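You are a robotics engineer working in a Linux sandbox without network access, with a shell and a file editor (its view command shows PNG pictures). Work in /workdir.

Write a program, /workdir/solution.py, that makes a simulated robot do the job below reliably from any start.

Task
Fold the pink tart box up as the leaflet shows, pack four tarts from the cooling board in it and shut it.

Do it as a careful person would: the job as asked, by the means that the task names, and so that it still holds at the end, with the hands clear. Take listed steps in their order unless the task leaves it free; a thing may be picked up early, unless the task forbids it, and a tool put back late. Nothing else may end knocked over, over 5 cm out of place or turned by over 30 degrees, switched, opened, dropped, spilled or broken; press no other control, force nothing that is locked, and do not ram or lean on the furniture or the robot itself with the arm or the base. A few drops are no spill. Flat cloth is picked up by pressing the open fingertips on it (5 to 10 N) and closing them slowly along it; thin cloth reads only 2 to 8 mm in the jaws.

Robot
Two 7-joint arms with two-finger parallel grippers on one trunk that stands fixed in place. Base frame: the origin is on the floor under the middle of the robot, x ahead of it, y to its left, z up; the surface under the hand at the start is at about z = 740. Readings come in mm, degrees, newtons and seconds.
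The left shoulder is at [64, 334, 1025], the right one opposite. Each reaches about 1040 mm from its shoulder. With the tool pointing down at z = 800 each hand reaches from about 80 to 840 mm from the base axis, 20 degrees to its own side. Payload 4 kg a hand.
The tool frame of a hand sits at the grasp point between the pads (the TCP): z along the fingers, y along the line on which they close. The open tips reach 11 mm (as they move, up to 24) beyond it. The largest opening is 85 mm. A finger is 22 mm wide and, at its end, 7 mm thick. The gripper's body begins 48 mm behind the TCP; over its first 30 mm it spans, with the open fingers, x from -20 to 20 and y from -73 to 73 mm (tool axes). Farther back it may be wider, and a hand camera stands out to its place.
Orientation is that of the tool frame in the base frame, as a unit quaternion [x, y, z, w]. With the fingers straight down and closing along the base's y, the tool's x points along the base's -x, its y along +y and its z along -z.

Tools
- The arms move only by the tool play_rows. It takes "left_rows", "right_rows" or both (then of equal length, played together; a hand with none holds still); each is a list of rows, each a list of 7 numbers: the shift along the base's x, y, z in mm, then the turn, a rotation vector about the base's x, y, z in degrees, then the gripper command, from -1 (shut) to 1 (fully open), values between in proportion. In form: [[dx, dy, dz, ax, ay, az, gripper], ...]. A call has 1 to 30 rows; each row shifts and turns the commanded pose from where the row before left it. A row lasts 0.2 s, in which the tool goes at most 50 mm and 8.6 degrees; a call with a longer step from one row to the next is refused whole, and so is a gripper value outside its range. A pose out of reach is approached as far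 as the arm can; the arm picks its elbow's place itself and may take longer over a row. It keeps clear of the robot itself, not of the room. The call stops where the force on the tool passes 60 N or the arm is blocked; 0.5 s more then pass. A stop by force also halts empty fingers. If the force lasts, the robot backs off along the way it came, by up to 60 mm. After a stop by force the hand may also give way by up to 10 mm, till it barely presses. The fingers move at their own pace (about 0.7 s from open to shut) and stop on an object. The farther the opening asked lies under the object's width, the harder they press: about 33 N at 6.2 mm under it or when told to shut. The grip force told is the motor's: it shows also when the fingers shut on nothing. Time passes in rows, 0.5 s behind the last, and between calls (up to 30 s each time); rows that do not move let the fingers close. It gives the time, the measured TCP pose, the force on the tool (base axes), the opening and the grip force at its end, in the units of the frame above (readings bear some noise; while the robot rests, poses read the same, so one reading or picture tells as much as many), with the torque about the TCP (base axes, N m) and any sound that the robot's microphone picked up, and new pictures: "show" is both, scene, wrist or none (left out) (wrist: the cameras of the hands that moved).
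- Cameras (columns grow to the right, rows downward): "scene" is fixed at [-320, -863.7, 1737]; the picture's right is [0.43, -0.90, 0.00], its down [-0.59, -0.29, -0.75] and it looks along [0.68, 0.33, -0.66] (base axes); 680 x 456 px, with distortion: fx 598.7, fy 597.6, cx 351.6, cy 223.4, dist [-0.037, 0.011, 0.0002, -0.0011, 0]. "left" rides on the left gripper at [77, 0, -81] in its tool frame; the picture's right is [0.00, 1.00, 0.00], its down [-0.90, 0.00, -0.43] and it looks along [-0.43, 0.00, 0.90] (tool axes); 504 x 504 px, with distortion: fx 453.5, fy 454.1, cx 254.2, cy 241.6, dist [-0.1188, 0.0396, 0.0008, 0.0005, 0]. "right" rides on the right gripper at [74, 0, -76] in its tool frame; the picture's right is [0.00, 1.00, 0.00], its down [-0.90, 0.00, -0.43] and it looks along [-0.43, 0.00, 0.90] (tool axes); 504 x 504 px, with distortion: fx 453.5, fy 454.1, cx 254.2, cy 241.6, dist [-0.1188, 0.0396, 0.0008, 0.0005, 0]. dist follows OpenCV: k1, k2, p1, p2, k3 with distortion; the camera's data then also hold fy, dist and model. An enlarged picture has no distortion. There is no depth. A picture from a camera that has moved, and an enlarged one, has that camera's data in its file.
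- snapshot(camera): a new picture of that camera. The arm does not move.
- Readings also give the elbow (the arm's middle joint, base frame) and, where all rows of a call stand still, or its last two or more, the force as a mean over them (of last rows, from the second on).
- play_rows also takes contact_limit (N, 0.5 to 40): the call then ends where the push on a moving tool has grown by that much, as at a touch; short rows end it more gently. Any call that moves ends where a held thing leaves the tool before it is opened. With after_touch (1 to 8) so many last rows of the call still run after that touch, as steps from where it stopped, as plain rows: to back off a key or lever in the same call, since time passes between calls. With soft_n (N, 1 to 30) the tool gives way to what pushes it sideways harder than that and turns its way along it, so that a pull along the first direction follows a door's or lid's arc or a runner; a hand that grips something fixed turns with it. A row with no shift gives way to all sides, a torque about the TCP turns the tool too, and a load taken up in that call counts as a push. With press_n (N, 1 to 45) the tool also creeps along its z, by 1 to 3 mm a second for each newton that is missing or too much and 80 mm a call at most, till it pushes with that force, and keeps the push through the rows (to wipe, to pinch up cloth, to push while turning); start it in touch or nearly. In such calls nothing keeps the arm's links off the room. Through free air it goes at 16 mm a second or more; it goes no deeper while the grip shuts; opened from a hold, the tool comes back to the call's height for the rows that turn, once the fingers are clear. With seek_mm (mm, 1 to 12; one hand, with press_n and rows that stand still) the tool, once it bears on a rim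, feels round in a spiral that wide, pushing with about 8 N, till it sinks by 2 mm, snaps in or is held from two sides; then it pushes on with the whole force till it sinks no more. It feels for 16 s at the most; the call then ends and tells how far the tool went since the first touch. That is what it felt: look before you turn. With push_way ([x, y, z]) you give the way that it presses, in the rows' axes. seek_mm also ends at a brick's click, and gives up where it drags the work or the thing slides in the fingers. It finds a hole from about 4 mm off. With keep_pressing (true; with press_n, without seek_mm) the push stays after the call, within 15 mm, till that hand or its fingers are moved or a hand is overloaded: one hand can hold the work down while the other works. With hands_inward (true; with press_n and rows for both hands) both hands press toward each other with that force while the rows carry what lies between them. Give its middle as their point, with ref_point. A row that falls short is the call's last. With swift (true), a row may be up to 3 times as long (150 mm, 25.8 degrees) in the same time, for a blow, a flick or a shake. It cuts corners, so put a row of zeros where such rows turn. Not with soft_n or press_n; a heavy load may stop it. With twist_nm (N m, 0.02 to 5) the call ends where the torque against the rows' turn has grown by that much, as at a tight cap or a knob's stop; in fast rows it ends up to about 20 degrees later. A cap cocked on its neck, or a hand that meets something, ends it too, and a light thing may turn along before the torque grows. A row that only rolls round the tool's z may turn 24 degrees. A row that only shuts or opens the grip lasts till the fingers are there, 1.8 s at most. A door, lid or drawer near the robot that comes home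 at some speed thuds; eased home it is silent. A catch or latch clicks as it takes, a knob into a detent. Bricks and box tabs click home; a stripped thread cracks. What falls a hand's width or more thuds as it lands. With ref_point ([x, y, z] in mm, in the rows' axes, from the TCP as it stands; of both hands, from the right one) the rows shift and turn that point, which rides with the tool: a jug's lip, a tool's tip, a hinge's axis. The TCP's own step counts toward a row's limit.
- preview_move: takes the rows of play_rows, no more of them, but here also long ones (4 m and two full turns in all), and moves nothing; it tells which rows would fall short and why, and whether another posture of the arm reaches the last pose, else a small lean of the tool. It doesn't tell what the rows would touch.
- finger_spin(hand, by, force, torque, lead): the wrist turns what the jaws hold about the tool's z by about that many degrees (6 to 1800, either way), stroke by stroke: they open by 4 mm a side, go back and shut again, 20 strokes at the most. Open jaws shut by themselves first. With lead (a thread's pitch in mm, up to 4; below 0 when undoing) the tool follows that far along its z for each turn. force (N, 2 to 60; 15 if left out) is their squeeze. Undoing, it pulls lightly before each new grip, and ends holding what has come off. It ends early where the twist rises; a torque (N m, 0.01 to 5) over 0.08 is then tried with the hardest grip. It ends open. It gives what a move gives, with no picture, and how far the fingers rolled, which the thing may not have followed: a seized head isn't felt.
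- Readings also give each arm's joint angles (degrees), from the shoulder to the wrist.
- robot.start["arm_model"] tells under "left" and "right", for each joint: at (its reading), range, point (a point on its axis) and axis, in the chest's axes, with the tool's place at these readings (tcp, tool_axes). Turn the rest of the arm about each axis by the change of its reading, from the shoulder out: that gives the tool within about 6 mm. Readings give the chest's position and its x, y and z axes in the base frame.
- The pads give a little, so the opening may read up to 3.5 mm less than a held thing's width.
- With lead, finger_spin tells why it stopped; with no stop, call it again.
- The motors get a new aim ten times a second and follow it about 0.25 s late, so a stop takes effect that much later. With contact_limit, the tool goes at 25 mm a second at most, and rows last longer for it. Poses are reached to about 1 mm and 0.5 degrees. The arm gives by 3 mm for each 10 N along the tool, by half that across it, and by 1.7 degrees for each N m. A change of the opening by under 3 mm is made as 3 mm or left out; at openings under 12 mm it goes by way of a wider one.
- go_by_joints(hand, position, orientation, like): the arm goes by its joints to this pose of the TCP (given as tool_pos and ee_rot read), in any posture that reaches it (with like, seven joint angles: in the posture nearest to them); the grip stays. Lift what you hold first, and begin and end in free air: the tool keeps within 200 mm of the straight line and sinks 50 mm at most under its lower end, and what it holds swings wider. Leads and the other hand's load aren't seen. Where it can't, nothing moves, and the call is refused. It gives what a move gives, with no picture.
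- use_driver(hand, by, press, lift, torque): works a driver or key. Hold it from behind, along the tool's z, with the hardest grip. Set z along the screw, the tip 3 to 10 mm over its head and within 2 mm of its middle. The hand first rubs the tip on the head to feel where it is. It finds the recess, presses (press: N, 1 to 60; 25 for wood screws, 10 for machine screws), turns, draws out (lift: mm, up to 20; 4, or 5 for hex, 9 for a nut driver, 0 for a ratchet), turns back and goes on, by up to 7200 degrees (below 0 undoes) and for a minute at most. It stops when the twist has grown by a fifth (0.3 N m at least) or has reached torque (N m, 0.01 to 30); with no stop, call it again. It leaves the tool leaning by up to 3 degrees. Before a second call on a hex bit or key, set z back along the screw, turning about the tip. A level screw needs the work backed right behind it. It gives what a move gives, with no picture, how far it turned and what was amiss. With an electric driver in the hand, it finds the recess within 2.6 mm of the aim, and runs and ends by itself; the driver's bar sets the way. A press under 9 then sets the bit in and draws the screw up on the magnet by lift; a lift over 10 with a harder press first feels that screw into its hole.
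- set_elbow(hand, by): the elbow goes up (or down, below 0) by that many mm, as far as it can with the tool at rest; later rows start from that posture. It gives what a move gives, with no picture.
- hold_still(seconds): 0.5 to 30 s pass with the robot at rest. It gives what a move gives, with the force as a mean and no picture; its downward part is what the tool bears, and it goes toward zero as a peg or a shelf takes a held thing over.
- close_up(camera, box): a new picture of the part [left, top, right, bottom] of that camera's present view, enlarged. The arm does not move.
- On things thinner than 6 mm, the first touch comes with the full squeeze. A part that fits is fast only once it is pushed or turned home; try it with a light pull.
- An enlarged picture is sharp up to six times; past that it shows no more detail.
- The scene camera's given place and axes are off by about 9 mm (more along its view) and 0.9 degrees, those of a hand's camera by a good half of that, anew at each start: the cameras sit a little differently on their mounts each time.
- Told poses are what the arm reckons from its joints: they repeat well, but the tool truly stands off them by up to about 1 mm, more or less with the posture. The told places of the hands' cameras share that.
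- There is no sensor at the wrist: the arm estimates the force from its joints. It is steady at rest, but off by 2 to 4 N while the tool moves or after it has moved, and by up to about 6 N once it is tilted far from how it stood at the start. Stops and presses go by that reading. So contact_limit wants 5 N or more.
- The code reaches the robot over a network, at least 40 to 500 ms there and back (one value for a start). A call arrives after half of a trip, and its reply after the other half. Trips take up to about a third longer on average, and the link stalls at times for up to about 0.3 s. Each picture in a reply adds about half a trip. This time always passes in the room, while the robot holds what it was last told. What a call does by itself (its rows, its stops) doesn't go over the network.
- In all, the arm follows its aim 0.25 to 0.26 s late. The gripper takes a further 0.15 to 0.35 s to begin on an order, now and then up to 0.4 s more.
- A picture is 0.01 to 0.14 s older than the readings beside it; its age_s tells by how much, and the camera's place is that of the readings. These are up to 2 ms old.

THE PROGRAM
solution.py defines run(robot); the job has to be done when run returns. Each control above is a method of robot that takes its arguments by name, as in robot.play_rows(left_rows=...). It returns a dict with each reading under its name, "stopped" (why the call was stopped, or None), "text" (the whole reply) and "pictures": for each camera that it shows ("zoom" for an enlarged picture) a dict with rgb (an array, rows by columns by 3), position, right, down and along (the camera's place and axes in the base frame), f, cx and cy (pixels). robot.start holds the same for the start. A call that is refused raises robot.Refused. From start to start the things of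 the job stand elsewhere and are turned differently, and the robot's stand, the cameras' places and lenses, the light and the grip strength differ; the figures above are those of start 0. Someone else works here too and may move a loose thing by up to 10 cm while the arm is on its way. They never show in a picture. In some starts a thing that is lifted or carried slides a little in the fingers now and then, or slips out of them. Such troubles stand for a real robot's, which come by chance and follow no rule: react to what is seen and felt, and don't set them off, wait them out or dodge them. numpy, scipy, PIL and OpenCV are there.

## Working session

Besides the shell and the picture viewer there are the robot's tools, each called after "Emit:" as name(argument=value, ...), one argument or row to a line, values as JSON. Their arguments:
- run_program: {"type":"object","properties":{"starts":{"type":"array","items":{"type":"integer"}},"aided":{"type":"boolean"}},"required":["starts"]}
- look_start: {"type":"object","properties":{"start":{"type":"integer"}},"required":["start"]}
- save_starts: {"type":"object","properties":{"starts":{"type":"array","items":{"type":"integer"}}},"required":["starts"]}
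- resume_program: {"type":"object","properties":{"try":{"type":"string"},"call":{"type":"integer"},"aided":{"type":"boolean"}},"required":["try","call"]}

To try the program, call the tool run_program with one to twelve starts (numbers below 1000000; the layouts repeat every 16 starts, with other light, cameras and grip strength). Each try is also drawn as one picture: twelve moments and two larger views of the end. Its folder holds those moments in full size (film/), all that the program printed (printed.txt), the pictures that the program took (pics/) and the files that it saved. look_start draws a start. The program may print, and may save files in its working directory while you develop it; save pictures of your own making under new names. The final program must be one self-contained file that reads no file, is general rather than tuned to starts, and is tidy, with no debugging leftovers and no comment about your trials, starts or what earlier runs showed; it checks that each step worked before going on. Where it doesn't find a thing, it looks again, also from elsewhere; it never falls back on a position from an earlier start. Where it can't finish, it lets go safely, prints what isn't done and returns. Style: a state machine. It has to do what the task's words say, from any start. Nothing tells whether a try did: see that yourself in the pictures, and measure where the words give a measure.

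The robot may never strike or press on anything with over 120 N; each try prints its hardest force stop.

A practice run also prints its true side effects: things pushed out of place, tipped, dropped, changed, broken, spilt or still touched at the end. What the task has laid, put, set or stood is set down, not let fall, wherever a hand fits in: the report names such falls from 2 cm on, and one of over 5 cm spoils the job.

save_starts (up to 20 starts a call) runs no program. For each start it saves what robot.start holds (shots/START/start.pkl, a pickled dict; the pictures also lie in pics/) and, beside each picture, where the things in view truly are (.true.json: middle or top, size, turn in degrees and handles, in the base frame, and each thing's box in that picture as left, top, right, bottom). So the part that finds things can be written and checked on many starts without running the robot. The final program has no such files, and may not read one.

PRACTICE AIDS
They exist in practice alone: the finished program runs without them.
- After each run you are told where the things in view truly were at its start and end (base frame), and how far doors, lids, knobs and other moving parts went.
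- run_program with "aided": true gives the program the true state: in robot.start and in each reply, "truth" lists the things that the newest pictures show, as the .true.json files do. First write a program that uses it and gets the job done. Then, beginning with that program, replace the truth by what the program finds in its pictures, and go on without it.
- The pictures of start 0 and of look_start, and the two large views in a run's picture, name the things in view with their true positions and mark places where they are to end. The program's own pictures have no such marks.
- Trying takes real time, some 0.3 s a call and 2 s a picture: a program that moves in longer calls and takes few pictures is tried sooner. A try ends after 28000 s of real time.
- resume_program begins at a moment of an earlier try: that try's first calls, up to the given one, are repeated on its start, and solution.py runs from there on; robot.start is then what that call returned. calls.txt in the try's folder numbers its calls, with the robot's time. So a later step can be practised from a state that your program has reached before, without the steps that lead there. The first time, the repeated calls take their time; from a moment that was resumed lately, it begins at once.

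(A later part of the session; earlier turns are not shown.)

```bash
cd /workdir && sed -n 1,420p src/e_job.py
```

```text
# --------------------------------------------------------------------------------- the job

CAMERA, GAZE = vec(75, 0, -78), vec(-0.43, 0, 0.9)
HOLDING_FORCES, SPRING_BACK = (34, 28, 23), 0.6
Fold = namedtuple('Fold', 'least rest peak')
FOLDS = {'side': Fold(86, 91, 155), 'front ear': Fold(77, 83, 146), 'back ear': Fold(88, 93, 162),
         'wing': Fold(91, 96, 162), 'flap': Fold(56, 65, 115)}
LATCHED = {'front wall': 90.0, 'wall top': 84.0, 'inner wall': 96.0, 'left side': 90.0,
           'right side': 90.0, 'left front ear': 90.0, 'right front ear': 90.0}
ROLL_WAY = [((-150, 62), (-178, 28)), ((-100, 73), (-128, 36)), ((-53, 75), (-84, 35)),
            ((-41, 56), (-83, 33)), ((-42, 34), (-83, 25)), ((-53, 19), (-84, 18)),
            ((-60, 10), (-84, 10)), ((-66, 7), (-84, 7))]
TART_TOP, TART_RADIUS, BOARD = 16.0, 26.0, 10.0
TART_GRIP, LOW_CARRY, HIGH_CARRY = 45.5, 34 + TART_TOP, 52 + TART_TOP
SLOTS = [vec(x, y, CARD + TART_TOP) for x, y in ((32, -32), (-32, 32), (-32, -32), (32, 32))]
GOALS = {'fold_right_side': 'folding up the sides', 'fold_back_ears': 'folding in the ears',
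         'roll_front': 'latching the front wall', 'fold_back_wall': 'raising the back wall',
         'fold_lid': "folding the lid's wings and flap", 'check_box': 'packing four tarts',
         'shut_lid': 'shutting the lid'}
AGAIN = {'survey': 'find_box', 'place_box': 'find_box', 'calibrate': 'place_box',
         'find_tart': 'check_box', 'pick_tart': 'check_box',
         'place_tart': 'check_box', 'stow_box': 'shut_lid'}


def nearest_to(rays):
    """The point nearest to these (eye, direction) rays, and by how much it misses them."""
    across = [np.eye(3) - np.outer(way, way) for _, way in rays]
    point = np.linalg.solve(sum(across), sum(part @ eye for part, (eye, _) in zip(across, rays)))
    return point, max(np.linalg.norm(part @ (point - eye)) for part, (eye, _) in zip(across, rays))


def lid_front(lid):
    """With the back wall upright, as (y, z): the front end of the lid's outer face, the lid's
    direction and its inward normal."""
    along, inward = vec(*cos_sin(90 + lid)), vec(*cos_sin(180 + lid))
    return vec(81.5, 44.7) + along * PANELS['lid'].length - inward * CARD / 2, along, inward


def straddling(lid, ahead):
    """Fingertip places astride the lid's front fold: one on the lid, one against the flap."""
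    front, along, inward = lid_front(lid)
    return front + along * (ahead - 37.5), front + along * ahead + inward * 19


def pressing(lid, rise):
    """Fingertip places with one tip on the lid and the other lifted clear in front."""
    on_lid = straddling(lid, -9)[0]
    return on_lid, on_lid + vec(*cos_sin(180 - rise)) * 42


def mount_spreads(camera):
    return {(camera, k): spread for k, spread in enumerate((5, 5, 10, 0.7, 0.7, 0.7))}


class Job:
    """The states of the job. Each one returns the name of the next or raises Failure."""

    def __init__(self, robot):
        self.robot, self.readings = robot, dict(robot.start)
        self.left, self.right = (Arm(robot, self.readings, side) for side in ('left', 'right'))
        self.sight = Sight(740.0)
        self.state = self.sight.state
        self.table = None
        self.after_placing, self.rubs = 'calibrate', Counter()
        self.board = self.tart = self.slot = self.carrier = self.source = self.in_hand = None
        self.tarts = []

    @property
    def box(self):
        return self.sight.box

    # ---- looking

    def picture(self, camera):
        picture = self.robot.snapshot(camera=camera)['pictures'][camera]
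        view = View(camera, picture, [corners for arm in (self.left, self.right)
                                      for corners in arm.outline(whole=arm.side != camera)])
        view.mount(self.state)
        return view

    def picture_of(self, arm, target, distance, roll=0, tilt=25):
        """A picture of a base frame point from a distance, the tool rolled and tilted about so."""
        home = arm.homeward(BASE, target)

        def pose(lean):
            axes = tool(lean[0], home + lean[1], home + 180 + roll)
            return Pose(target - axes @ (CAMERA + distance * GAZE), axes, WIDE)

        leans = itertools.product(range(0, 61, 5), roll * np.linspace(0, 1, 5))
        arm.travel(BASE, pose(min(leans, key=lambda lean: (
            abs(lean[0] - tilt) + 0.2 * abs(lean[1] - roll) + 3 * arm.strain(BASE, [pose(lean)], 670)))))
        return self.picture(arm.side)

    def upright(self, points):
        """Axes for the right hand, as upright as its reach to these box frame points allows."""
        home = self.right.homeward(self.box, vec(*points[0]))
        return self.right.stance(self.box, points, (0, 0, 26), (home, home, home), 180)

    def station(self, arm, y):
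        """The pose from which a hand looks at the box round y, clear of the other hand."""
        if arm is self.right:
            point = vec(-65, y, 200)
            axes = self.upright([point])
        else:
            point = vec(115, y, 185)
            axes = arm.stance(self.box, [point], (45, 35, 55), (0, -35, 25))
        return backed(Pose(point, axes, WIDE), TIP)

    def look(self, arm, y):
        """Look at the box from the hand's station, and from elsewhere if it is not seen there."""
        arm.rise(self.box, 130)
        for shift in (0, 70, -70):
            arm.travel(self.box, self.station(arm, y + shift))
            view = self.picture(arm.side)
            if self.sight.track(view):
                break
        else:
            raise Astray('the box was not recognised')
        for holder in (self.left, self.right):
            if holder.holding:
                position, axes, _ = holder.pose(self.box)
                if np.linalg.norm((position + lowest_point(axes))[:2] - holder.holding) > 14:
                    raise Failure('the box has slid under the holding fingers')
        return view

    @contextmanager
    def working_on(self, arm, y, *ranges):
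        """Measure the hinges after the work. If it fails, later pictures search for them."""
        self.sight.unsure = ranges
        yield
        self.look(arm, y)
        self.sight.unsure = ()

    def calibrate_on(self, views, spread):
        """Fit the box's place and the cameras' mounts to several views."""
        before, free = dict(self.state), {'x': spread, 'y': spread, 'yaw': spread / 3}
        for view in views:
            free.update(mount_spreads(view.camera))
        if min(self.sight.fit(views, free, (24, 16, 10, 6, 3, 2, 2))) < 0.5:
            self.state.clear()
            self.state.update(before)
            raise Failure('the views of the box disagree')

    def other(self, arm):
        return self.left if arm is self.right else self.right

    def park(self, arm):
        if arm is self.left:
            point = vec(190, -70, 150)
            axes = arm.stance(self.box, [point], (40, 20, 55), (0, -20, 40))
        else:
            point = vec(-40, 150, 270)
            axes = self.upright([point])
        if np.linalg.norm(arm.pose(self.box).position - point) > 20:
            arm.rise(self.box, 130)
            arm.travel(self.box, Pose(point, axes))
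        if abs(arm.read('joint angles')[2]) > 100:
            arm.straighten()

    def approach(self, arm, frame, way):
        """Travel to the first of these poses, in a posture from which the others are in reach."""
        if not arm.reaches(frame, way):
            self.park(arm)
            if not arm.reaches(frame, way):
                arm.straighten(turn_over=True)
        arm.travel(frame, way[0])

    def stand_aside(self):
        """Take the left hand away from the table."""
        arm, point = self.left, vec(300, 150, self.state['z'] + 310)
        if np.linalg.norm(arm.pose().position - point) > 20:
            aside = Pose(point, tool(20, arm.homeward(BASE, point)))
            if self.table is None:
                arm.travel(BASE, aside)
            else:
                self.approach(arm, BASE, [aside])

    def edge_at(self, y):
        """The box frame x of the table's edge at this y."""
        inside, further = self.table.frame.from_base(self.box.to_base([(0, y, 0), (1, y, 0)]))[:, 0]
        return -inside / (further - inside)

    def placed_within(self, tolerance):
        return all(abs(self.edge_at(y) - OVERHANG_EDGE) < tolerance for y in (-130, 130))

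    # ---- touching

    def probe(self, frame, pose):
        """Lower the shut right fingers onto the surface that they would just touch in this pose.
        Returns its height in the base frame."""
        arm = self.right
        arm.move(frame, [shifted(pose, 0, 0, 9)])
        for depth in (3, 7, 11):
            arm.move(frame, [shifted(pose, 0, 0, -depth), PAUSE], step=6)
            found = arm.pose(frame)
            if found.position[2] > pose.position[2] - depth + 1.2:
                return frame.origin[2] + found.position[2] + (TIP_CORNERS @ found.axes.T)[:, 2].min()
        raise Failure('the fingers found no surface')

    def touch_table(self, frame, pose):
        """Returns the height in this frame at which the right fingers meet the bare table."""
        height = self.probe(frame, pose)
        if height > self.state['z'] + 2:
            raise Failure('the fingers came down on something')
        return height - frame.origin[2]

    def hold(self, arm, x, y, tilt, toward):
        """Press the card onto the table with shut fingers, and keep pressing."""
        if arm.holding == (x, y):
            return
        self.park(self.other(arm))
        self.look(arm, y)
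        if not self.placed_within(18):
            raise Astray('the box has left its place at the edge')
        points = [(x, y, 0), (x, y, 90)]
        if arm is self.right:
            axes = arm.stance(self.box, points, (tilt, 0, tilt), (toward, toward, toward), 180)
        else:
            axes = arm.stance(self.box, points, (tilt, tilt - 4, tilt + 4), (toward, toward - 10, toward + 10))
        spot = Pose(vec(x, y, CARD) - lowest_point(axes), axes, 0)
        self.approach(arm, self.box, [shifted(spot, 0, 0, 90), spot])
        self.press_down(arm, spot)
        arm.holding = x, y

    def press_down(self, arm, spot):
        """Press on a spot and ease the sideways drag. An arm that is far stretched and gives too
        much presses less."""
        box = self.box
        if arm.touches(box, shifted(spot, 0, 0, 2.5), 10):
            raise Failure('the holding fingers met something on their way down')
        before = arm.force(box)
        for force in HOLDING_FORCES:
            press = dict(press_n=force, push_way=[0, 0, -1], keep_pressing=True)
            try:
                arm.move(box, [PAUSE] * 6, **press)
                drag = (arm.force(box) - before) * (0.35, 0.35, 0)
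                arm.move(BASE, [Pose(arm.position + box.axes @ drag), PAUSE, PAUSE], **press)
                break
            except Failure as failure:
                if 'blocked' not in str(failure) or force == HOLDING_FORCES[-1]:
                    raise
        arm.settle()
        if abs(arm.pose(box).position[2] - spot.position[2]) > 5:
            raise Failure('the holding fingers are not on the card')

    def overfold(self, arm, crease, axes, start, peak):
        """Carry a panel on to its peak angle, making up for the arm's give, and let it set."""
        box, radius = self.box, crease.length - 7
        way = [crease.touch(axes, angle, radius) for angle in np.arange(peak, start, -8.0)[::-1]]
        give = crease.directions(peak)[1] * (0.62, 0.62, 0.33)
        force = 4.0
        arm.move(box, way + [shifted(way[-1], *(give * force))], step=10)
        for _ in range(4):
            force = np.clip(force + 1.5 * (peak - crease.angle_at(arm.pose(box))), 0, 22)
            arm.move(box, [shifted(way[-1], *(give * force)), PAUSE, PAUSE])
        arm.wait(3)
        back = [crease.touch(axes, peak - less, radius) for less in (15, 35, 55, 70)]
        arm.move(box, back + [shifted(back[-1], *(crease.out * 25 + UP * 50))])

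    def fold(self, name, arm, y, stroke, *also):
        """Repeat a stroke, each time further, until the panel is seen to rest where it should."""
        least, rest, peak = next(fold for kind, fold in FOLDS.items() if name.endswith(kind))
        scans = [{hinge: np.arange(-55 if 'ear' in hinge else 0, 125, 3)} for hinge in (name, *also)]
        for attempt in range(5):
            angle = self.state[name]
            if angle >= least:
                return
            if attempt == 4:
                raise Failure(f'the {name} does not stay folded')
            if attempt and angle > least - 25:
                peak = min(peak + (rest - angle) / SPRING_BACK, 172)
            with self.working_on(arm, y, *scans):
                stroke(arm, name, angle, peak)
                self.state[name] = rest

    def lift_from_below(self, arm, name, angle, peak):
        """Fold a panel that overhangs the table."""
        box, panel = self.box, PANELS[name]
        x, y = panel.hinge[0], panel.hinge[1] - 10
        crease = Crease((x, y, CARD / 2), panel.out, UP, panel.length)
        axes = arm.stance(box, [(x - 30, y, 20), (x + 75, y, -10), (x + 75, y, 80)],
                          (50, 46, 56), (0, -35, 25))
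        start = angle - (10 if angle < 20 else 20)
        under = crease.touch(axes, start, panel.length - 8)._replace(opening=0)
        self.approach(arm, box, [shifted(under, 40, 0, 90), shifted(under, 30, 0, 0), under,
                                 crease.touch(axes, peak, panel.length - 7)])
        arm.move(box, [shifted(under, 30, 0, 0)])
        if arm.touches(box, under, 10):
            raise Failure(f'the finger could not get under the {name}')
        self.overfold(arm, crease, axes, start, peak)

    def lift_by_edge(self, arm, name, angle, peak):
        """Rub a flat panel's edge up off the table, in line with the holding hand, then fold the
        panel on beside that hand."""
        box, panel = self.box, PANELS[name]
        along = np.abs(np.cross(panel.out, UP))
        first, second = {'left side': (-50, 45), 'left wing': (195, 232), 'flap': (-10, -20)}[name]
        foot, out, length = panel.hinge * np.abs(panel.out), panel.out, panel.length
        floor = 0.0

        def stance(place):
            points = [foot + along * place + out * (length + 10) + UP * z for z in (0, 110)]
            return arm.stance(box, points, (0, -10, 26), [bearing(along)] * 3, bearing(out))

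        def at_edge(place, reach, z):
            corners = TIP_CORNERS @ axes.T
            position = foot + along * (place - corners.mean(0) @ along)
            return Pose(position + out * (reach - (corners @ out).min())
                        + UP * (z + floor - corners[:, 2].min()), axes, 0)

        def on_arc(place, degrees, squeeze, sink=0):
            c, s = cos_sin(degrees)
            return at_edge(place, length * c - squeeze, length * s - 1 - degrees / 15 - sink)

        if angle < 14:
            axes = stance(first)
            arm.travel(box, at_edge(first, length + 8, 175))
            floor = self.touch_table(box, at_edge(first, length + 8, 0))
            most = min(14 + self.rubs[name], 16)
            self.rubs[name] += 1
            arm.move(box, [at_edge(first, length + 8, -2), on_arc(first, 0, 1, 1),
                           on_arc(first, 0, most, 1), PAUSE], step=5)
            way = [on_arc(first, a, np.interp(a, (18, 40), (most, 7))) for a in (3, 7, 12, 18, 24, 32, 40, 48)]
            arm.move(box, way + [PAUSE], step=8)
            slipped = (arm.pose(box).position - way[-1].position) @ out < 2
            arm.move(box, [at_edge(first, length + 8, 0.7 * length)])
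            if slipped:
                return arm.rise(box, 190)
        axes = stance(second)
        if angle >= 14:
            arm.travel(box, at_edge(second, length + 8, 175))
        arm.move(box, [at_edge(second, length + 8, 0.7 * length), at_edge(second, length + 8, 6)])
        arm.move(box, [on_arc(second, a, 3, 6.5) for a in range(24, 73, 8)], step=10)
        crease = Crease(foot + along * second + UP * CARD / 2, out, UP, length)
        self.overfold(arm, crease, axes, 88, peak)
        arm.rise(box, 190)

    def swing_ear(self, arm, name, angle, peak):
        """Swing an ear of a standing side inward. Past the right angle the push would unfold the
        side, so there the fingers drag the ear downward."""
        box, panel = self.box, PANELS[name]
        sign = np.sign(panel.hinge[0])
        x = sign * (76.4 + 30 / np.tan(np.radians(self.state[panel.parent])))
        axes = arm.stance(box, [(sign * 115, 1.45 * panel.hinge[1], 20)], (0, -10, 20), [90] * 3,
                          180 - 75 * panel.out[1])

        def at(degrees, z):
            crease = Crease((x, panel.hinge[1], z), panel.out, (-sign, 0, 0), panel.length, top=44)
            return crease.touch(axes, degrees, panel.length - 12)._replace(opening=0)

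        way = [at(a, np.interp(a, (95, peak), (21, 13))) for a in np.linspace(angle - 25, peak, 20)]
        self.approach(arm, box, [backed(way[0], 145), *way[::6]])
        arm.move(box, [backed(way[0], 35)])
        if arm.touches(box, way[0], 8):
            raise Failure(f'the finger came down on the {name}')
        arm.move(box, way[1:], step=20)
        arm.wait(5)
        arm.move(box, [at(a, 11) for a in np.linspace(peak, 60, 6)[1:]] + [shifted(at(60, 11), 0, 0, 155)])

    def raise_wall(self, name, seconds):
        """The left hand lifts the front or back wall upright by its overhanging end."""
        arm, box, panel = self.left, self.box, PANELS[name]
        front, y = name == 'front wall', panel.hinge[1]
        radii, ends, length = ((82, 36), (63, 52), 94) if front else ((32, 30), (68, 62), 44)
        leans = ((50, 46, 56), (0, -75, 5)) if front else ((58, 54, 62), (15, -10, 20))
        outermost = max(ends[0], self.edge_at(y + panel.out[1] * radii[0]) + 17)
        axes = arm.stance(box, [(ends[1], y, 35), (outermost + 45, y + panel.out[1] * radii[0], 0),
                                (outermost + 45, y + panel.out[1] * radii[0], 80)], *leans)

        def at(angle):
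            x = np.interp(angle, (25, 60), (outermost, ends[1]))
            crease = Crease((x, y, CARD / 2), panel.out, UP, length, right=77)
            return crease.touch(axes, angle, np.interp(angle, (0, 60), radii))._replace(opening=0)

        self.approach(arm, box, [shifted(at(0), 50, 0, 90), shifted(at(-8), 40, 0, 0), at(-8), at(90)])
        arm.move(box, [shifted(at(-8), 40, 0, 0)])
        if arm.touches(box, at(-8), 10):
            raise Failure(f'the finger could not get under the {name}')
        arm.move(box, [at(angle) for angle in np.linspace(0, 94.5, 14)], step=9)
        arm.wait(seconds)
        arm.move(box, [at(70), at(45), at(20), shifted(at(20), 50, 0, 0), shifted(at(20), 50, 0, 90)])
        self.state.update({name: 50.0} if front else {name: 35.0, 'lid': -11.0})

    def lean_jaws(self, places, x, lean, most):
        """The least lean from the one given with which the left jaws reach all these places."""
        return min(range(lean, most + 1, 2), key=lambda tried: tried + 3 * self.left.strain(
            self.box, [jaws(*place, x, tried) for place in places]))

    def tuck_inner_wall(self):
        """The open left jaws roll the inner wall over the ears, pinch it down and seat its tabs."""
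        arm = self.left
        box, lean = self.box, self.lean_jaws(ROLL_WAY, 20, 30, 42)
        way = [jaws(*place, 20, lean) for place in ROLL_WAY]
        arm.clicks = 0
        self.approach(arm, box, [shifted(way[0], 0, -35, 65), *way])
        arm.move(box, [shifted(way[0], 0, -25, 10), way[0]])
        arm.move(box, way[1:4], step=8, swing=5)
        for pose in way[4:]:
            arm.move(box, [pose, PAUSE, PAUSE], step=6, swing=5)
        arm.move(box, [shifted(way[-1], 0, -3, 0)._replace(opening=0)] + [PAUSE] * 3)
        for rock, width in ((6, 18), (10, 14), (4, 10), (0, 10)):
            pose = jaws(vec(-84, 8) + vec(*cos_sin(rock)) * width, (-84, 8), 20, lean)
            arm.move(box, [pose._replace(opening=0)] + [PAUSE] * 3, step=3, swing=2)
        arm.move(box, [Pose(opening=35), PAUSE, PAUSE, shifted(pose, 20, 0, 70)._replace(opening=35)])
        axes = arm.stance(box, [(0, -78, 47), (0, -78, 80)], (30, 24, 46), (0, -20, 20))
        for x in (0, -41, 41):
            seat = Pose(vec(x, -78, 47) - lowest_point(axes), axes, 0)
            arm.travel(box, shifted(seat, 0, 0, 30))
            arm.move(box, [seat])
            arm.move(box, [PAUSE] * 10, press_n=14, push_way=[0, 0, -1])
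            arm.rise(box, 110)
            if arm.clicks >= 2:
                break
        self.state.update(LATCHED)

    # ---- tarts

    @staticmethod
```

```bash
cd /workdir && sed -n 420,870p src/e_job.py
```

```text
    @staticmethod
    def tart_pose(top, axes, opening=None):
        """The pose that has the fingertips round a tart, low on its wall."""
        share = np.degrees(np.arccos(min(-axes[2, 2], 1))) / 45
        grip = vec(-3 * share, 0, tip_length(50) - 10.5 + 2.5 * share)
        return Pose(top - UP * 0.5 - axes @ grip, axes, opening)

    def finger_room(self, top, axes):
        """How far the open fingers round a tart stay from the box's walls and the other tarts."""
        fingers = top + np.outer((-38, 38), axes[:, 1])
        walls = np.abs((np.abs(self.box.from_base(fingers)[:, :2]) - (76, 79)).max(1)) - CARD
        others = [np.linalg.norm((fingers - other)[:, :2], axis=1) - TART_RADIUS for other in self.tarts
                  if np.linalg.norm((other - top)[:2]) > TART_RADIUS]
        return np.min([walls, *others])

    def grasp(self, top):
        """The hand that reaches a tart with the least tilt and with room for its fingers, as
        (effort, arm, tool axes)."""
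        options = []
        for arm, aside in itertools.product((self.right, self.left), range(-75, 91, 15)):
            toward = arm.homeward(BASE, top) + aside
            effort = (2 * (arm is self.left) + np.linalg.norm(top - arm.shoulder) / 200 + abs(aside) / 10
                      + 4 * max(13 - self.finger_room(top, tool(0, toward)), 0))
            for tilt in range(0, 55, 2):
                pose = self.tart_pose(top, tool(tilt, toward))
                strain = arm.strain(BASE, [pose, shifted(pose, 0, 0, 40)], 705)
                options.append((effort + tilt + strain, arm, pose.axes))
                if strain == 0:
                    break
        return min(options, key=lambda option: option[0])

    def sight_tart(self, arm, top):
        """The ray from the hand's camera to the tart that is nearest to this place."""
        view = self.picture(arm.side)
        seen = [found for _, found in find_tarts(view, top, 45)]
        if not seen:
            raise Failure('the tart is no longer there')
        return view.eye, min(seen, key=lambda found: np.linalg.norm(found - top))

    def holding_at(self, top, axes):
        """The pose that has the held tart's top at this base frame place."""
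        return Pose(top - axes @ self.in_hand, axes)

    def carry(self, *way, step=20):
        """Move the held tart's top through these base frame places with the tool in these axes."""
        self.carrier.move(BASE, [self.holding_at(top, axes) for top, axes, _ in way] + [PAUSE], step, swing=6)

    def set_down(self, top, axes):
        arm = self.carrier
        self.carry(Pose(top + UP, axes), step=6)
        self.carrier = None
        arm.move(BASE, [Pose(opening=58), PAUSE, PAUSE])
        arm.rise(self.box, 130)

    def put_back(self):
        """Return the held tart to where it was taken from."""
        (position, axes, _), (source, source_axes, _) = self.carrier.pose(), self.source
        top, high = position + axes @ self.in_hand, self.state['z'] + HIGH_CARRY
        self.carry(Pose(vec(*top[:2], high), axes), Pose(vec(*source[:2], high), source_axes))
        self.set_down(source, source_axes)

    def see_held_tart(self):
        """Check that the tart is held and see where it sits."""
        arm = self.carrier
        if arm.read('finger_force') < 0.6:
            self.carrier = None
            raise Failure('the tart is not in the fingers')
        view, (position, axes, _) = self.picture(arm.side), arm.pose()
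        top = position + axes @ self.in_hand
        for _, found in find_tarts(view, top, 12, 1.0):
            if np.linalg.norm(found - top) < 14:
                self.in_hand = (found - position) @ axes

    # ---- states

    def find_box(self):
        self.stand_aside()
        views = []
        for spot in (None, (560, -450), (620, -100), (620, 200), (400, -650)):
            if spot is not None:
                views.append(self.picture_of(self.right, vec(*spot, self.state['z']), 520, tilt=35))
            scene = self.picture('scene')
            self.state.update(x=600.0, y=-200.0, yaw=0.0)
            if self.sight.locate([scene, *views], 560, range(0, 360, 4)) > 0.45:
                return 'survey' if self.table is None else 'place_box'
        raise Failure('the box was not found')

    def survey(self):
        """Feel the table's height through the blank, calibrate the right camera and map the table."""
        arm = self.right
        views = [self.picture_of(arm, self.box.to_base((30, 70, 0)), 470)]
        if self.sight.locate(views, 140, range(-40, 41, 2)) < 0.45:
            raise Failure('the box is not where it was seen')
        box, axes = self.box, self.upright([(20, 55, 0), (20, 55, 60)])
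        spot = Pose(vec(20, 55, CARD) - lowest_point(axes), axes, 0)
        arm.travel(box, shifted(spot, 0, 0, 50))
        arm.touches(box, shifted(spot, 0, 0, -40), 7, step=3)
        self.state['z'] = self.probe(box, arm.pose(box)._replace(opening=0)) - CARD
        arm.rise(box, 120)
        for x, y, distance, roll in ((0, 0, 310, 75), (40, -170, 450, 0), (40, 260, 450, 0),
                                     (0, 110, 310, -75)):
            views.append(self.picture_of(arm, self.box.to_base((x, y, 0)), distance, roll))
        self.calibrate_on(views, 15)
        self.table = Table(self.sight, views)
        return 'place_box'

    def place_box(self):
        arm = self.right
        self.stand_aside()
        for count in range(16):
            view = self.picture_of(arm, self.box.to_base((0, 55, 0)), 400)
            if not self.sight.track(view):
                raise Failure('the box was lost while it was pushed')
            pusher = Pusher(self.sight, self.table, arm)
            if self.placed_within(6 + count / 3) and abs(pusher.place[0].imag - pusher.goal) < 14 + 2 * count:
                return self.after_placing
            push = pusher.plan()
            frame = Frame((*self.table.frame.origin[:2], self.state['z']), self.table.frame.yaw)
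            start = Pose(push.start - lowest_point(push.axes), push.axes, 0)
            arm.travel(frame, shifted(start, 0, 0, 70))
            z = self.touch_table(frame, start) - 0.7 if push.start[0] < 0 else -7
            end = shifted(start, *(push.direction * push.length + UP * z))
            arm.move(frame, [shifted(start, 0, 0, z)])
            arm.move(frame, [end, PAUSE], step=8)
            arm.move(frame, [shifted(end, *(-10 * push.direction + UP * lift)) for lift in (1, 70)])
            self.state['x'], self.state['y'], _ = frame.to_base(push.result[0])
            self.state['yaw'] = frame.yaw + push.result[1]
        raise Failure('the box could not be pushed to the edge')

    def calibrate(self):
        views = [self.picture_of(self.right, self.box.to_base((0, y, 0)), 300, roll, 10)
                 for y, roll in ((110, -75), (-20, 75), (0, -30))]
        self.park(self.right)
        for y in (-50, 40):
            self.left.travel(self.box, self.station(self.left, y))
            views.append(self.picture('left'))
        self.park(self.left)
        self.calibrate_on(views, 3)
        return 'fold_right_side'

    def fold_right_side(self):
        self.hold(self.right, -25, 20, 8, 180)
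        self.look(self.left, -20)
        self.fold('right side', self.left, -20, self.lift_from_below, 'right front ear', 'right back ear')
        return 'fold_left_side'

    def fold_left_side(self):
        self.hold(self.left, 10, -58, 38, -36)
        self.look(self.right, 0)
        self.fold('left side', self.right, 0, self.lift_by_edge, 'left front ear', 'left back ear')
        return 'fold_back_ears'

    def fold_back_ears(self):
        self.hold(self.left, 10, -58, 38, -36)
        for ear in ('left back ear', 'right back ear'):
            self.fold(ear, self.right, 20, self.swing_ear)
        return 'fold_front_ears'

    def fold_front_ears(self):
        if self.left.strain(self.box, [Pose(vec(-120, -115, 45), tool())]) == 0:
            arm = self.left
            self.hold(self.right, 0, 58, 28, 90)
        else:
            arm = self.right
            self.hold(self.left, 0, 58, 39, 18)
        self.look(arm, -20)
        for ear in ('left front ear', 'right front ear'):
            self.fold(ear, arm, -20, self.swing_ear)
        return 'roll_front'

    def roll_front(self):
        arm = self.left
        self.hold(self.right, 0, 45, 14, 125)
        self.look(arm, -60)
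        if self.state['front wall'] < 44:
            with self.working_on(arm, -60, {'front wall': range(0, 90, 2)}):
                self.raise_wall('front wall', 4)
        if self.state['front wall'] < 44:
            raise Failure('the front wall did not rise')
        with self.working_on(arm, -40, {'front wall': range(18, 91, 6), 'wall top': (0, 30, 60, 84),
                                        'inner wall': (0, 32, 64, 96)}):
            self.tuck_inner_wall()
        if self.state['front wall'] < 83:
            raise Failure('the tabs did not catch in their slots')
        self.state.update(LATCHED)
        return 'fold_back_wall'

    def fold_back_wall(self):
        self.hold(self.right, -20, -25, 8, 180)
        self.look(self.left, 110)
        with self.working_on(self.left, 110, {'back wall': range(70)}):
            self.raise_wall('back wall', 1)
        if self.state['back wall'] < 12:
            raise Failure('the back wall did not rise')
        return 'fold_lid'

    def fold_lid(self):
        self.hold(self.right, -20, -25, 8, 180)
        arm, box, radius = self.left, self.box, 88
        axes = arm.stance(box, [(5, 170, 0), (5, 110, 110)], (40, 34, 52), (-5, -30, 10))
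        way = [Pose(vec(5, 81.5, CARD) + vec(0, *cos_sin(angle)) * radius - lowest_point(axes), axes, 0)
               for angle in np.linspace(75, 0, 11)]
        self.approach(arm, box, [shifted(way[0], 60, 0, 50), *way[::5]])
        arm.move(box, way[:1])
        arm.move(box, way[1:-1], step=12)
        self.press_down(arm, way[-1])
        self.state['back wall'] = self.state['lid'] = 0.0
        self.right.rise(box, 200)
        self.look(self.right, 200)
        for name in ('left wing', 'flap'):
            self.fold(name, self.right, 200, self.lift_by_edge)
        self.state.update({'back wall': 7.0, 'lid': -9.0})
        return 'fold_right_wing'

    def fold_right_wing(self):
        self.hold(self.right, -20, 215, 8, 180)
        self.look(self.left, 190)
        self.fold('right wing', self.left, 190, self.lift_from_below)
        return 'raise_lid'

    def raise_lid(self):
        self.hold(self.right, -20, -25, 8, 180)
        self.look(self.left, 110)
        with self.working_on(self.left, 80, {'back wall': range(70)}):
            self.raise_wall('back wall', 5)
        if self.state['back wall'] < 25:
            raise Failure('the lid did not stay up')
        return 'check_box'

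    def check_box(self):
        """See which places in the box are filled, and choose the next one. A tart that lies across
        two places is moved first."""
        self.park(self.left)
        view = self.look(self.right, 0)
        if not self.placed_within(35):
            raise Astray('the box has left its place at the edge')
        self.tarts = [top for _, top in find_tarts(view, self.box.to_base((0, 0, CARD + TART_TOP)), 60)]
        inside = [top for top in map(self.box.from_base, self.tarts) if np.abs(top[:2]).max() < 66]
        inside.sort(key=lambda top: min(np.linalg.norm(slot - top) for slot in SLOTS))

        def free_of(tops):
            return [slot for slot in SLOTS if all(np.linalg.norm(slot - top) > 52 for top in tops)]

        piled = any(np.linalg.norm(a - b) < 47 for a, b in itertools.combinations(inside, 2))
        if not piled and len(inside) >= 4:
            return 'shut_lid'
        if not piled and len(inside) + len(free_of(inside)) >= 4:
            self.slot = free_of(inside)[0]
            return 'find_tart'
        stray = inside.pop()
        self.tart = self.box.to_base(stray)
        self.slot = min(free_of(inside) or SLOTS, key=lambda slot: np.linalg.norm(slot - stray))
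        return 'pick_tart'

    def find_tart(self):
        """Choose a tart. The nearest is kept for the last place, where the tool cannot lean."""
        level = UP * (BOARD + TART_TOP)
        middle = self.box.origin + level

        def outside(view):
            tops = [top for _, top in find_tarts(view, middle, 600, 2.0)]
            return [top for top in tops if np.abs(self.box.from_base(top)[:2]).max() > 90]

        def guesses():
            if self.board is not None:
                yield self.board
            self.park(self.right)
            yield from outside(self.picture('scene'))[:2]
            yield from self.box.to_base(level + [(-40, -300, 0), (-220, -260, 0), (-220, -60, 0)])

        for guess in guesses():
            self.tarts = outside(self.picture_of(self.right, guess, 420, tilt=20))
            if self.tarts:
                tops = sorted(self.tarts, key=lambda top: self.grasp(top)[0])
                self.board, self.tart = np.mean(tops, 0), tops[min(1, len(tops) - 1)]
                return 'pick_tart'
        raise Failure('no tart was found')

    def pick_tart(self):
        """Fix the tart's place from two views and check it in a third before gripping it."""
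        top, rays = self.tart, []
        _, arm, axes = self.grasp(top)
        opening = 70 if self.finger_room(top, axes) > 12 else 61
        self.park(self.other(arm))
        for side in (-55, 0):
            pose = backed(self.tart_pose(top, axes, opening), 80)
            self.approach(arm, BASE, [shifted(pose, *(axes[:, 1] * side + UP * 25)), backed(pose, -80)])
            eye, top = self.sight_tart(arm, top)
            rays.append((eye, unit(top - eye)))
        top, gap = nearest_to(rays)
        if gap > 2.5 or not -4 < top[2] - self.state['z'] - TART_TOP < BOARD + 13:
            raise Failure('the tart moved while it was looked at')
        pose = self.tart_pose(top, axes, opening)
        arm.move(BASE, [shifted(pose, 0, 0, 30), PAUSE])
        if np.linalg.norm(self.sight_tart(arm, top)[1] - top) > 6:
            raise Failure('the tart moved while the hand came down')
        if arm.touches(BASE, pose, 6):
            raise Failure('the fingers came down on something')
        self.carrier, self.source, self.in_hand = arm, Pose(top, axes), (top - pose.position) @ axes
        arm.move(BASE, [Pose(opening=TART_GRIP), PAUSE, PAUSE])
        self.carry(Pose(vec(*top[:2], self.state['z'] + LOW_CARRY), axes), step=10)
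        self.see_held_tart()
        return 'place_tart'

    def place_tart(self):
        arm, box, slot = self.carrier, self.box, self.slot
        here = arm.pose(box)
        top = here.position + here.axes @ self.in_hand
        lean = 45 if slot[0] * slot[1] > 0 else bearing(-slot)
        axes = turn(UP * wrap(lean + 180 - bearing(here.axes[:, 0]))) @ here.axes
        shares = np.linspace(0, 1, 200)
        line = top + shares[:, None] * (slot - top)
        gate = line[np.argmax(np.abs(line[:, :2]).max(1) < 118)]
        spin = turn_vector(axes @ here.axes.T)
        self.carry(Pose(box.to_base((*gate[:2], LOW_CARRY)), box.axes @ turn(spin / 2) @ here.axes))
        self.see_held_tart()
        self.carry(Pose(box.to_base((*gate[:2], HIGH_CARRY)), box.axes @ turn(spin / 2) @ here.axes),
                   Pose(box.to_base((*slot[:2], HIGH_CARRY)), box.axes @ axes))
        self.see_held_tart()
        if arm.touches(BASE, self.holding_at(box.to_base(slot + UP * 25), box.axes @ axes), 6):
            raise Failure('the tart met something on its way into the box')
        self.set_down(box.to_base(slot), box.axes @ axes)
        return 'check_box'

    def shut_lid(self):
        left, right = self.left, self.right
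        if self.sight.unsure:
            self.look(right, 0)
            if not self.placed_within(35):
                raise Astray('the box has left its place at the edge')
        box = self.box
        self.park(right)
        self.sight.unsure = [{'back wall': range(12, 93, 4), 'lid': range(-12, 97, 4)}]
        places = (-60, 29), (-96, 29)
        pinch = jaws(*places, 44, self.lean_jaws([places], 44, 55, 61))
        self.approach(left, box, [shifted(pinch, 0, 0, 50), pinch])
        left.move(box, [pinch, Pose(opening=0), PAUSE])
        if not 5 < left.read('width') < 16:
            raise Failure('the front wall is not between the fingers')
        axes, back, lid = tool(20, 90, 180), self.state['back wall'], self.state['lid']

        def pushing(back, lid):
            out = vec(0, *cos_sin(back))
            hinge = vec(-35, 81.5, CARD / 2) + out * PANELS['back wall'].length
            crease = Crease(hinge, out, (0, -out[2], out[1]), 155)
            return crease.touch(axes, lid, np.interp(lid, (0, 60), (135, 105)))._replace(opening=0)

        right.travel(box, shifted(pushing(back - 8, lid), 0, 20, 130))
        right.move(box, [shifted(pushing(back - 8, lid), 0, 20, 0)])
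        right.move(box, [pushing(angle, lid) for angle in np.linspace(back, 90, 12)], step=20)
        right.move(box, [pushing(90, angle) for angle in np.linspace(min(lid, 50), 50, 10)], step=15)
        left.move(box, [Pose(opening=24), PAUSE, PAUSE, backed(pinch, 50)._replace(opening=24)])
        right.move(box, [pushing(90, angle) for angle in (55, 59, 63)], step=10)
        self.state.update({'back wall': 90.0, 'lid': 60.0})
        lean = self.lean_jaws([straddling(62, 16), straddling(81.5, -9), pressing(90, 8)], 35, 35, 47)
        first = jaws(*straddling(62, 16), 35, lean)
        beside = [backed(Pose(vec(x, -78, z), first.axes, 24), TIP) for x, z in ((112, 105), (108, 165))]
        left.move(box, beside + [backed(first, 60), PAUSE], step=25, swing=5)
        left.move(box, [backed(first, 10)])
        left.move(box, [first], step=8)
        prop = tool(15, 90)
        prop = Pose(vec(0, 84.5, 28) - prop @ vec(11, 0, tip_length(WIDE)), prop, WIDE)
        right.move(box, [shifted(pushing(90, 63), 0, 25, 40), Pose(prop.position + (-35, 45, 110))])
        right.travel(box, shifted(prop, 0, 45, 80))
        right.move(box, [shifted(prop, 0, 20, 0)])
        right.move(box, [prop], step=8)
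        left.move(box, [jaws(*straddling(*at), 35, lean) for at in ((62, 4), (65, -9))] + [PAUSE], step=5)
        left.move(box, [jaws(*straddling(at, -9), 35, lean) for at in (70, 74, 78, 81.5)] + [PAUSE], step=6)
        left.move(box, [jaws(*pressing(*at), 35, lean) for at in ((81.5, -5), (82, 8))] + [PAUSE],
                  step=6, swing=5)
        for angle in (86, 90):
            left.move(box, [jaws(*pressing(angle, 8), 35, lean), PAUSE, PAUSE], step=6)
        left.wait(5)
        left.rise(box, 110)
        right.move(box, [shifted(prop, 0, 25, 0), shifted(prop, 0, 25, 170)])
        self.state.update({'back wall': 88.0, 'lid': 91.0, 'flap': 86.0})
        return 'stow_box'

    def stow_box(self):
        """Check that the lid stays shut, and push the box wholly onto the table."""
        arm = self.left
        self.park(self.right)
        for _ in range(4):
            self.look(arm, 0)
            if self.state['back wall'] < 82 or self.state['back wall'] + self.state['lid'] < 176:
                raise Failure('the lid is not shut')
            box, lack = self.box, 90 - min(self.edge_at(-84), self.edge_at(84))
            if lack < 9:
                return 'done'
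            y = np.clip(self.edge_at(-84) - self.edge_at(84), -30, 30)
            axes = arm.stance(box, [(78 - lack, y, 23), (110, y, 80)], (50, 46, 56), (0, -15, 15))
            wall = Crease((76.4, y, CARD / 2), (1, 0, 0), UP, 44).touch(axes, 90, 23)._replace(opening=0)
            self.approach(arm, box, [shifted(wall, 25, 0, 60), wall, shifted(wall, -lack, 0, 0)])
            arm.move(box, [shifted(wall, 12, 0, 0)])
            arm.move(box, [shifted(wall, -lack, 0, 0), PAUSE], step=6)
            arm.move(box, [shifted(wall, 15 - lack, 0, 0), shifted(wall, 25 - lack, 0, 70)])
            self.state['x'], self.state['y'], _ = box.to_base((-lack, 0, 0))
        raise Failure('the box could not be pushed back from the edge')

    # ---- the machine

    def withdraw(self, arm):
        """Set down what a hand holds and take it out of the work."""
        arm.settle()
        if arm is self.carrier:
            self.put_back()
        elif not arm.holding:
            if 3 < arm.read('width') < 25:
                arm.move(BASE, [Pose(opening=32), PAUSE])
            if arm.pose(self.box).position[2] < 120:
                arm.move(BASE, [backed(Pose(arm.position, arm.axes), 60)], step=15)
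        arm.rise(self.box, 200)

    def recover(self):
        """Take both hands out of the work, the holding one last, and then park them."""
        arms = sorted((self.left, self.right), key=lambda arm: arm.holding is not None)
        actions = [(self.withdraw, arm) for arm in arms]
        if self.table is not None:
            actions += [(self.park, self.right), (self.park, self.left)]
        for action, arm in actions:
            try:
                action(arm)
            except (Failure, self.robot.Refused) as failure:
                print(f'While letting go: {failure}')

    def step(self, state):
        return getattr(self, state)()

    def run(self, state='find_box'):
        failures, reached = Counter(), 0
        while state != 'done':
            if state in GOALS:
                reached = list(GOALS).index(state)
            try:
                state = self.step(state)
            except (Failure, self.robot.Refused) as failure:
                print(f'{state}: {failure}')
                failures[state] += 1
                self.recover()
                if failures[state] > 3:
                    print('Not done:', ', '.join(list(GOALS.values())[reached:]))
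                    return
                if isinstance(failure, Astray):
                    self.after_placing, state = state, 'place_box'
                else:
                    state = AGAIN.get(state, state)
        self.recover()


def run(robot):
    Job(robot).run()
```

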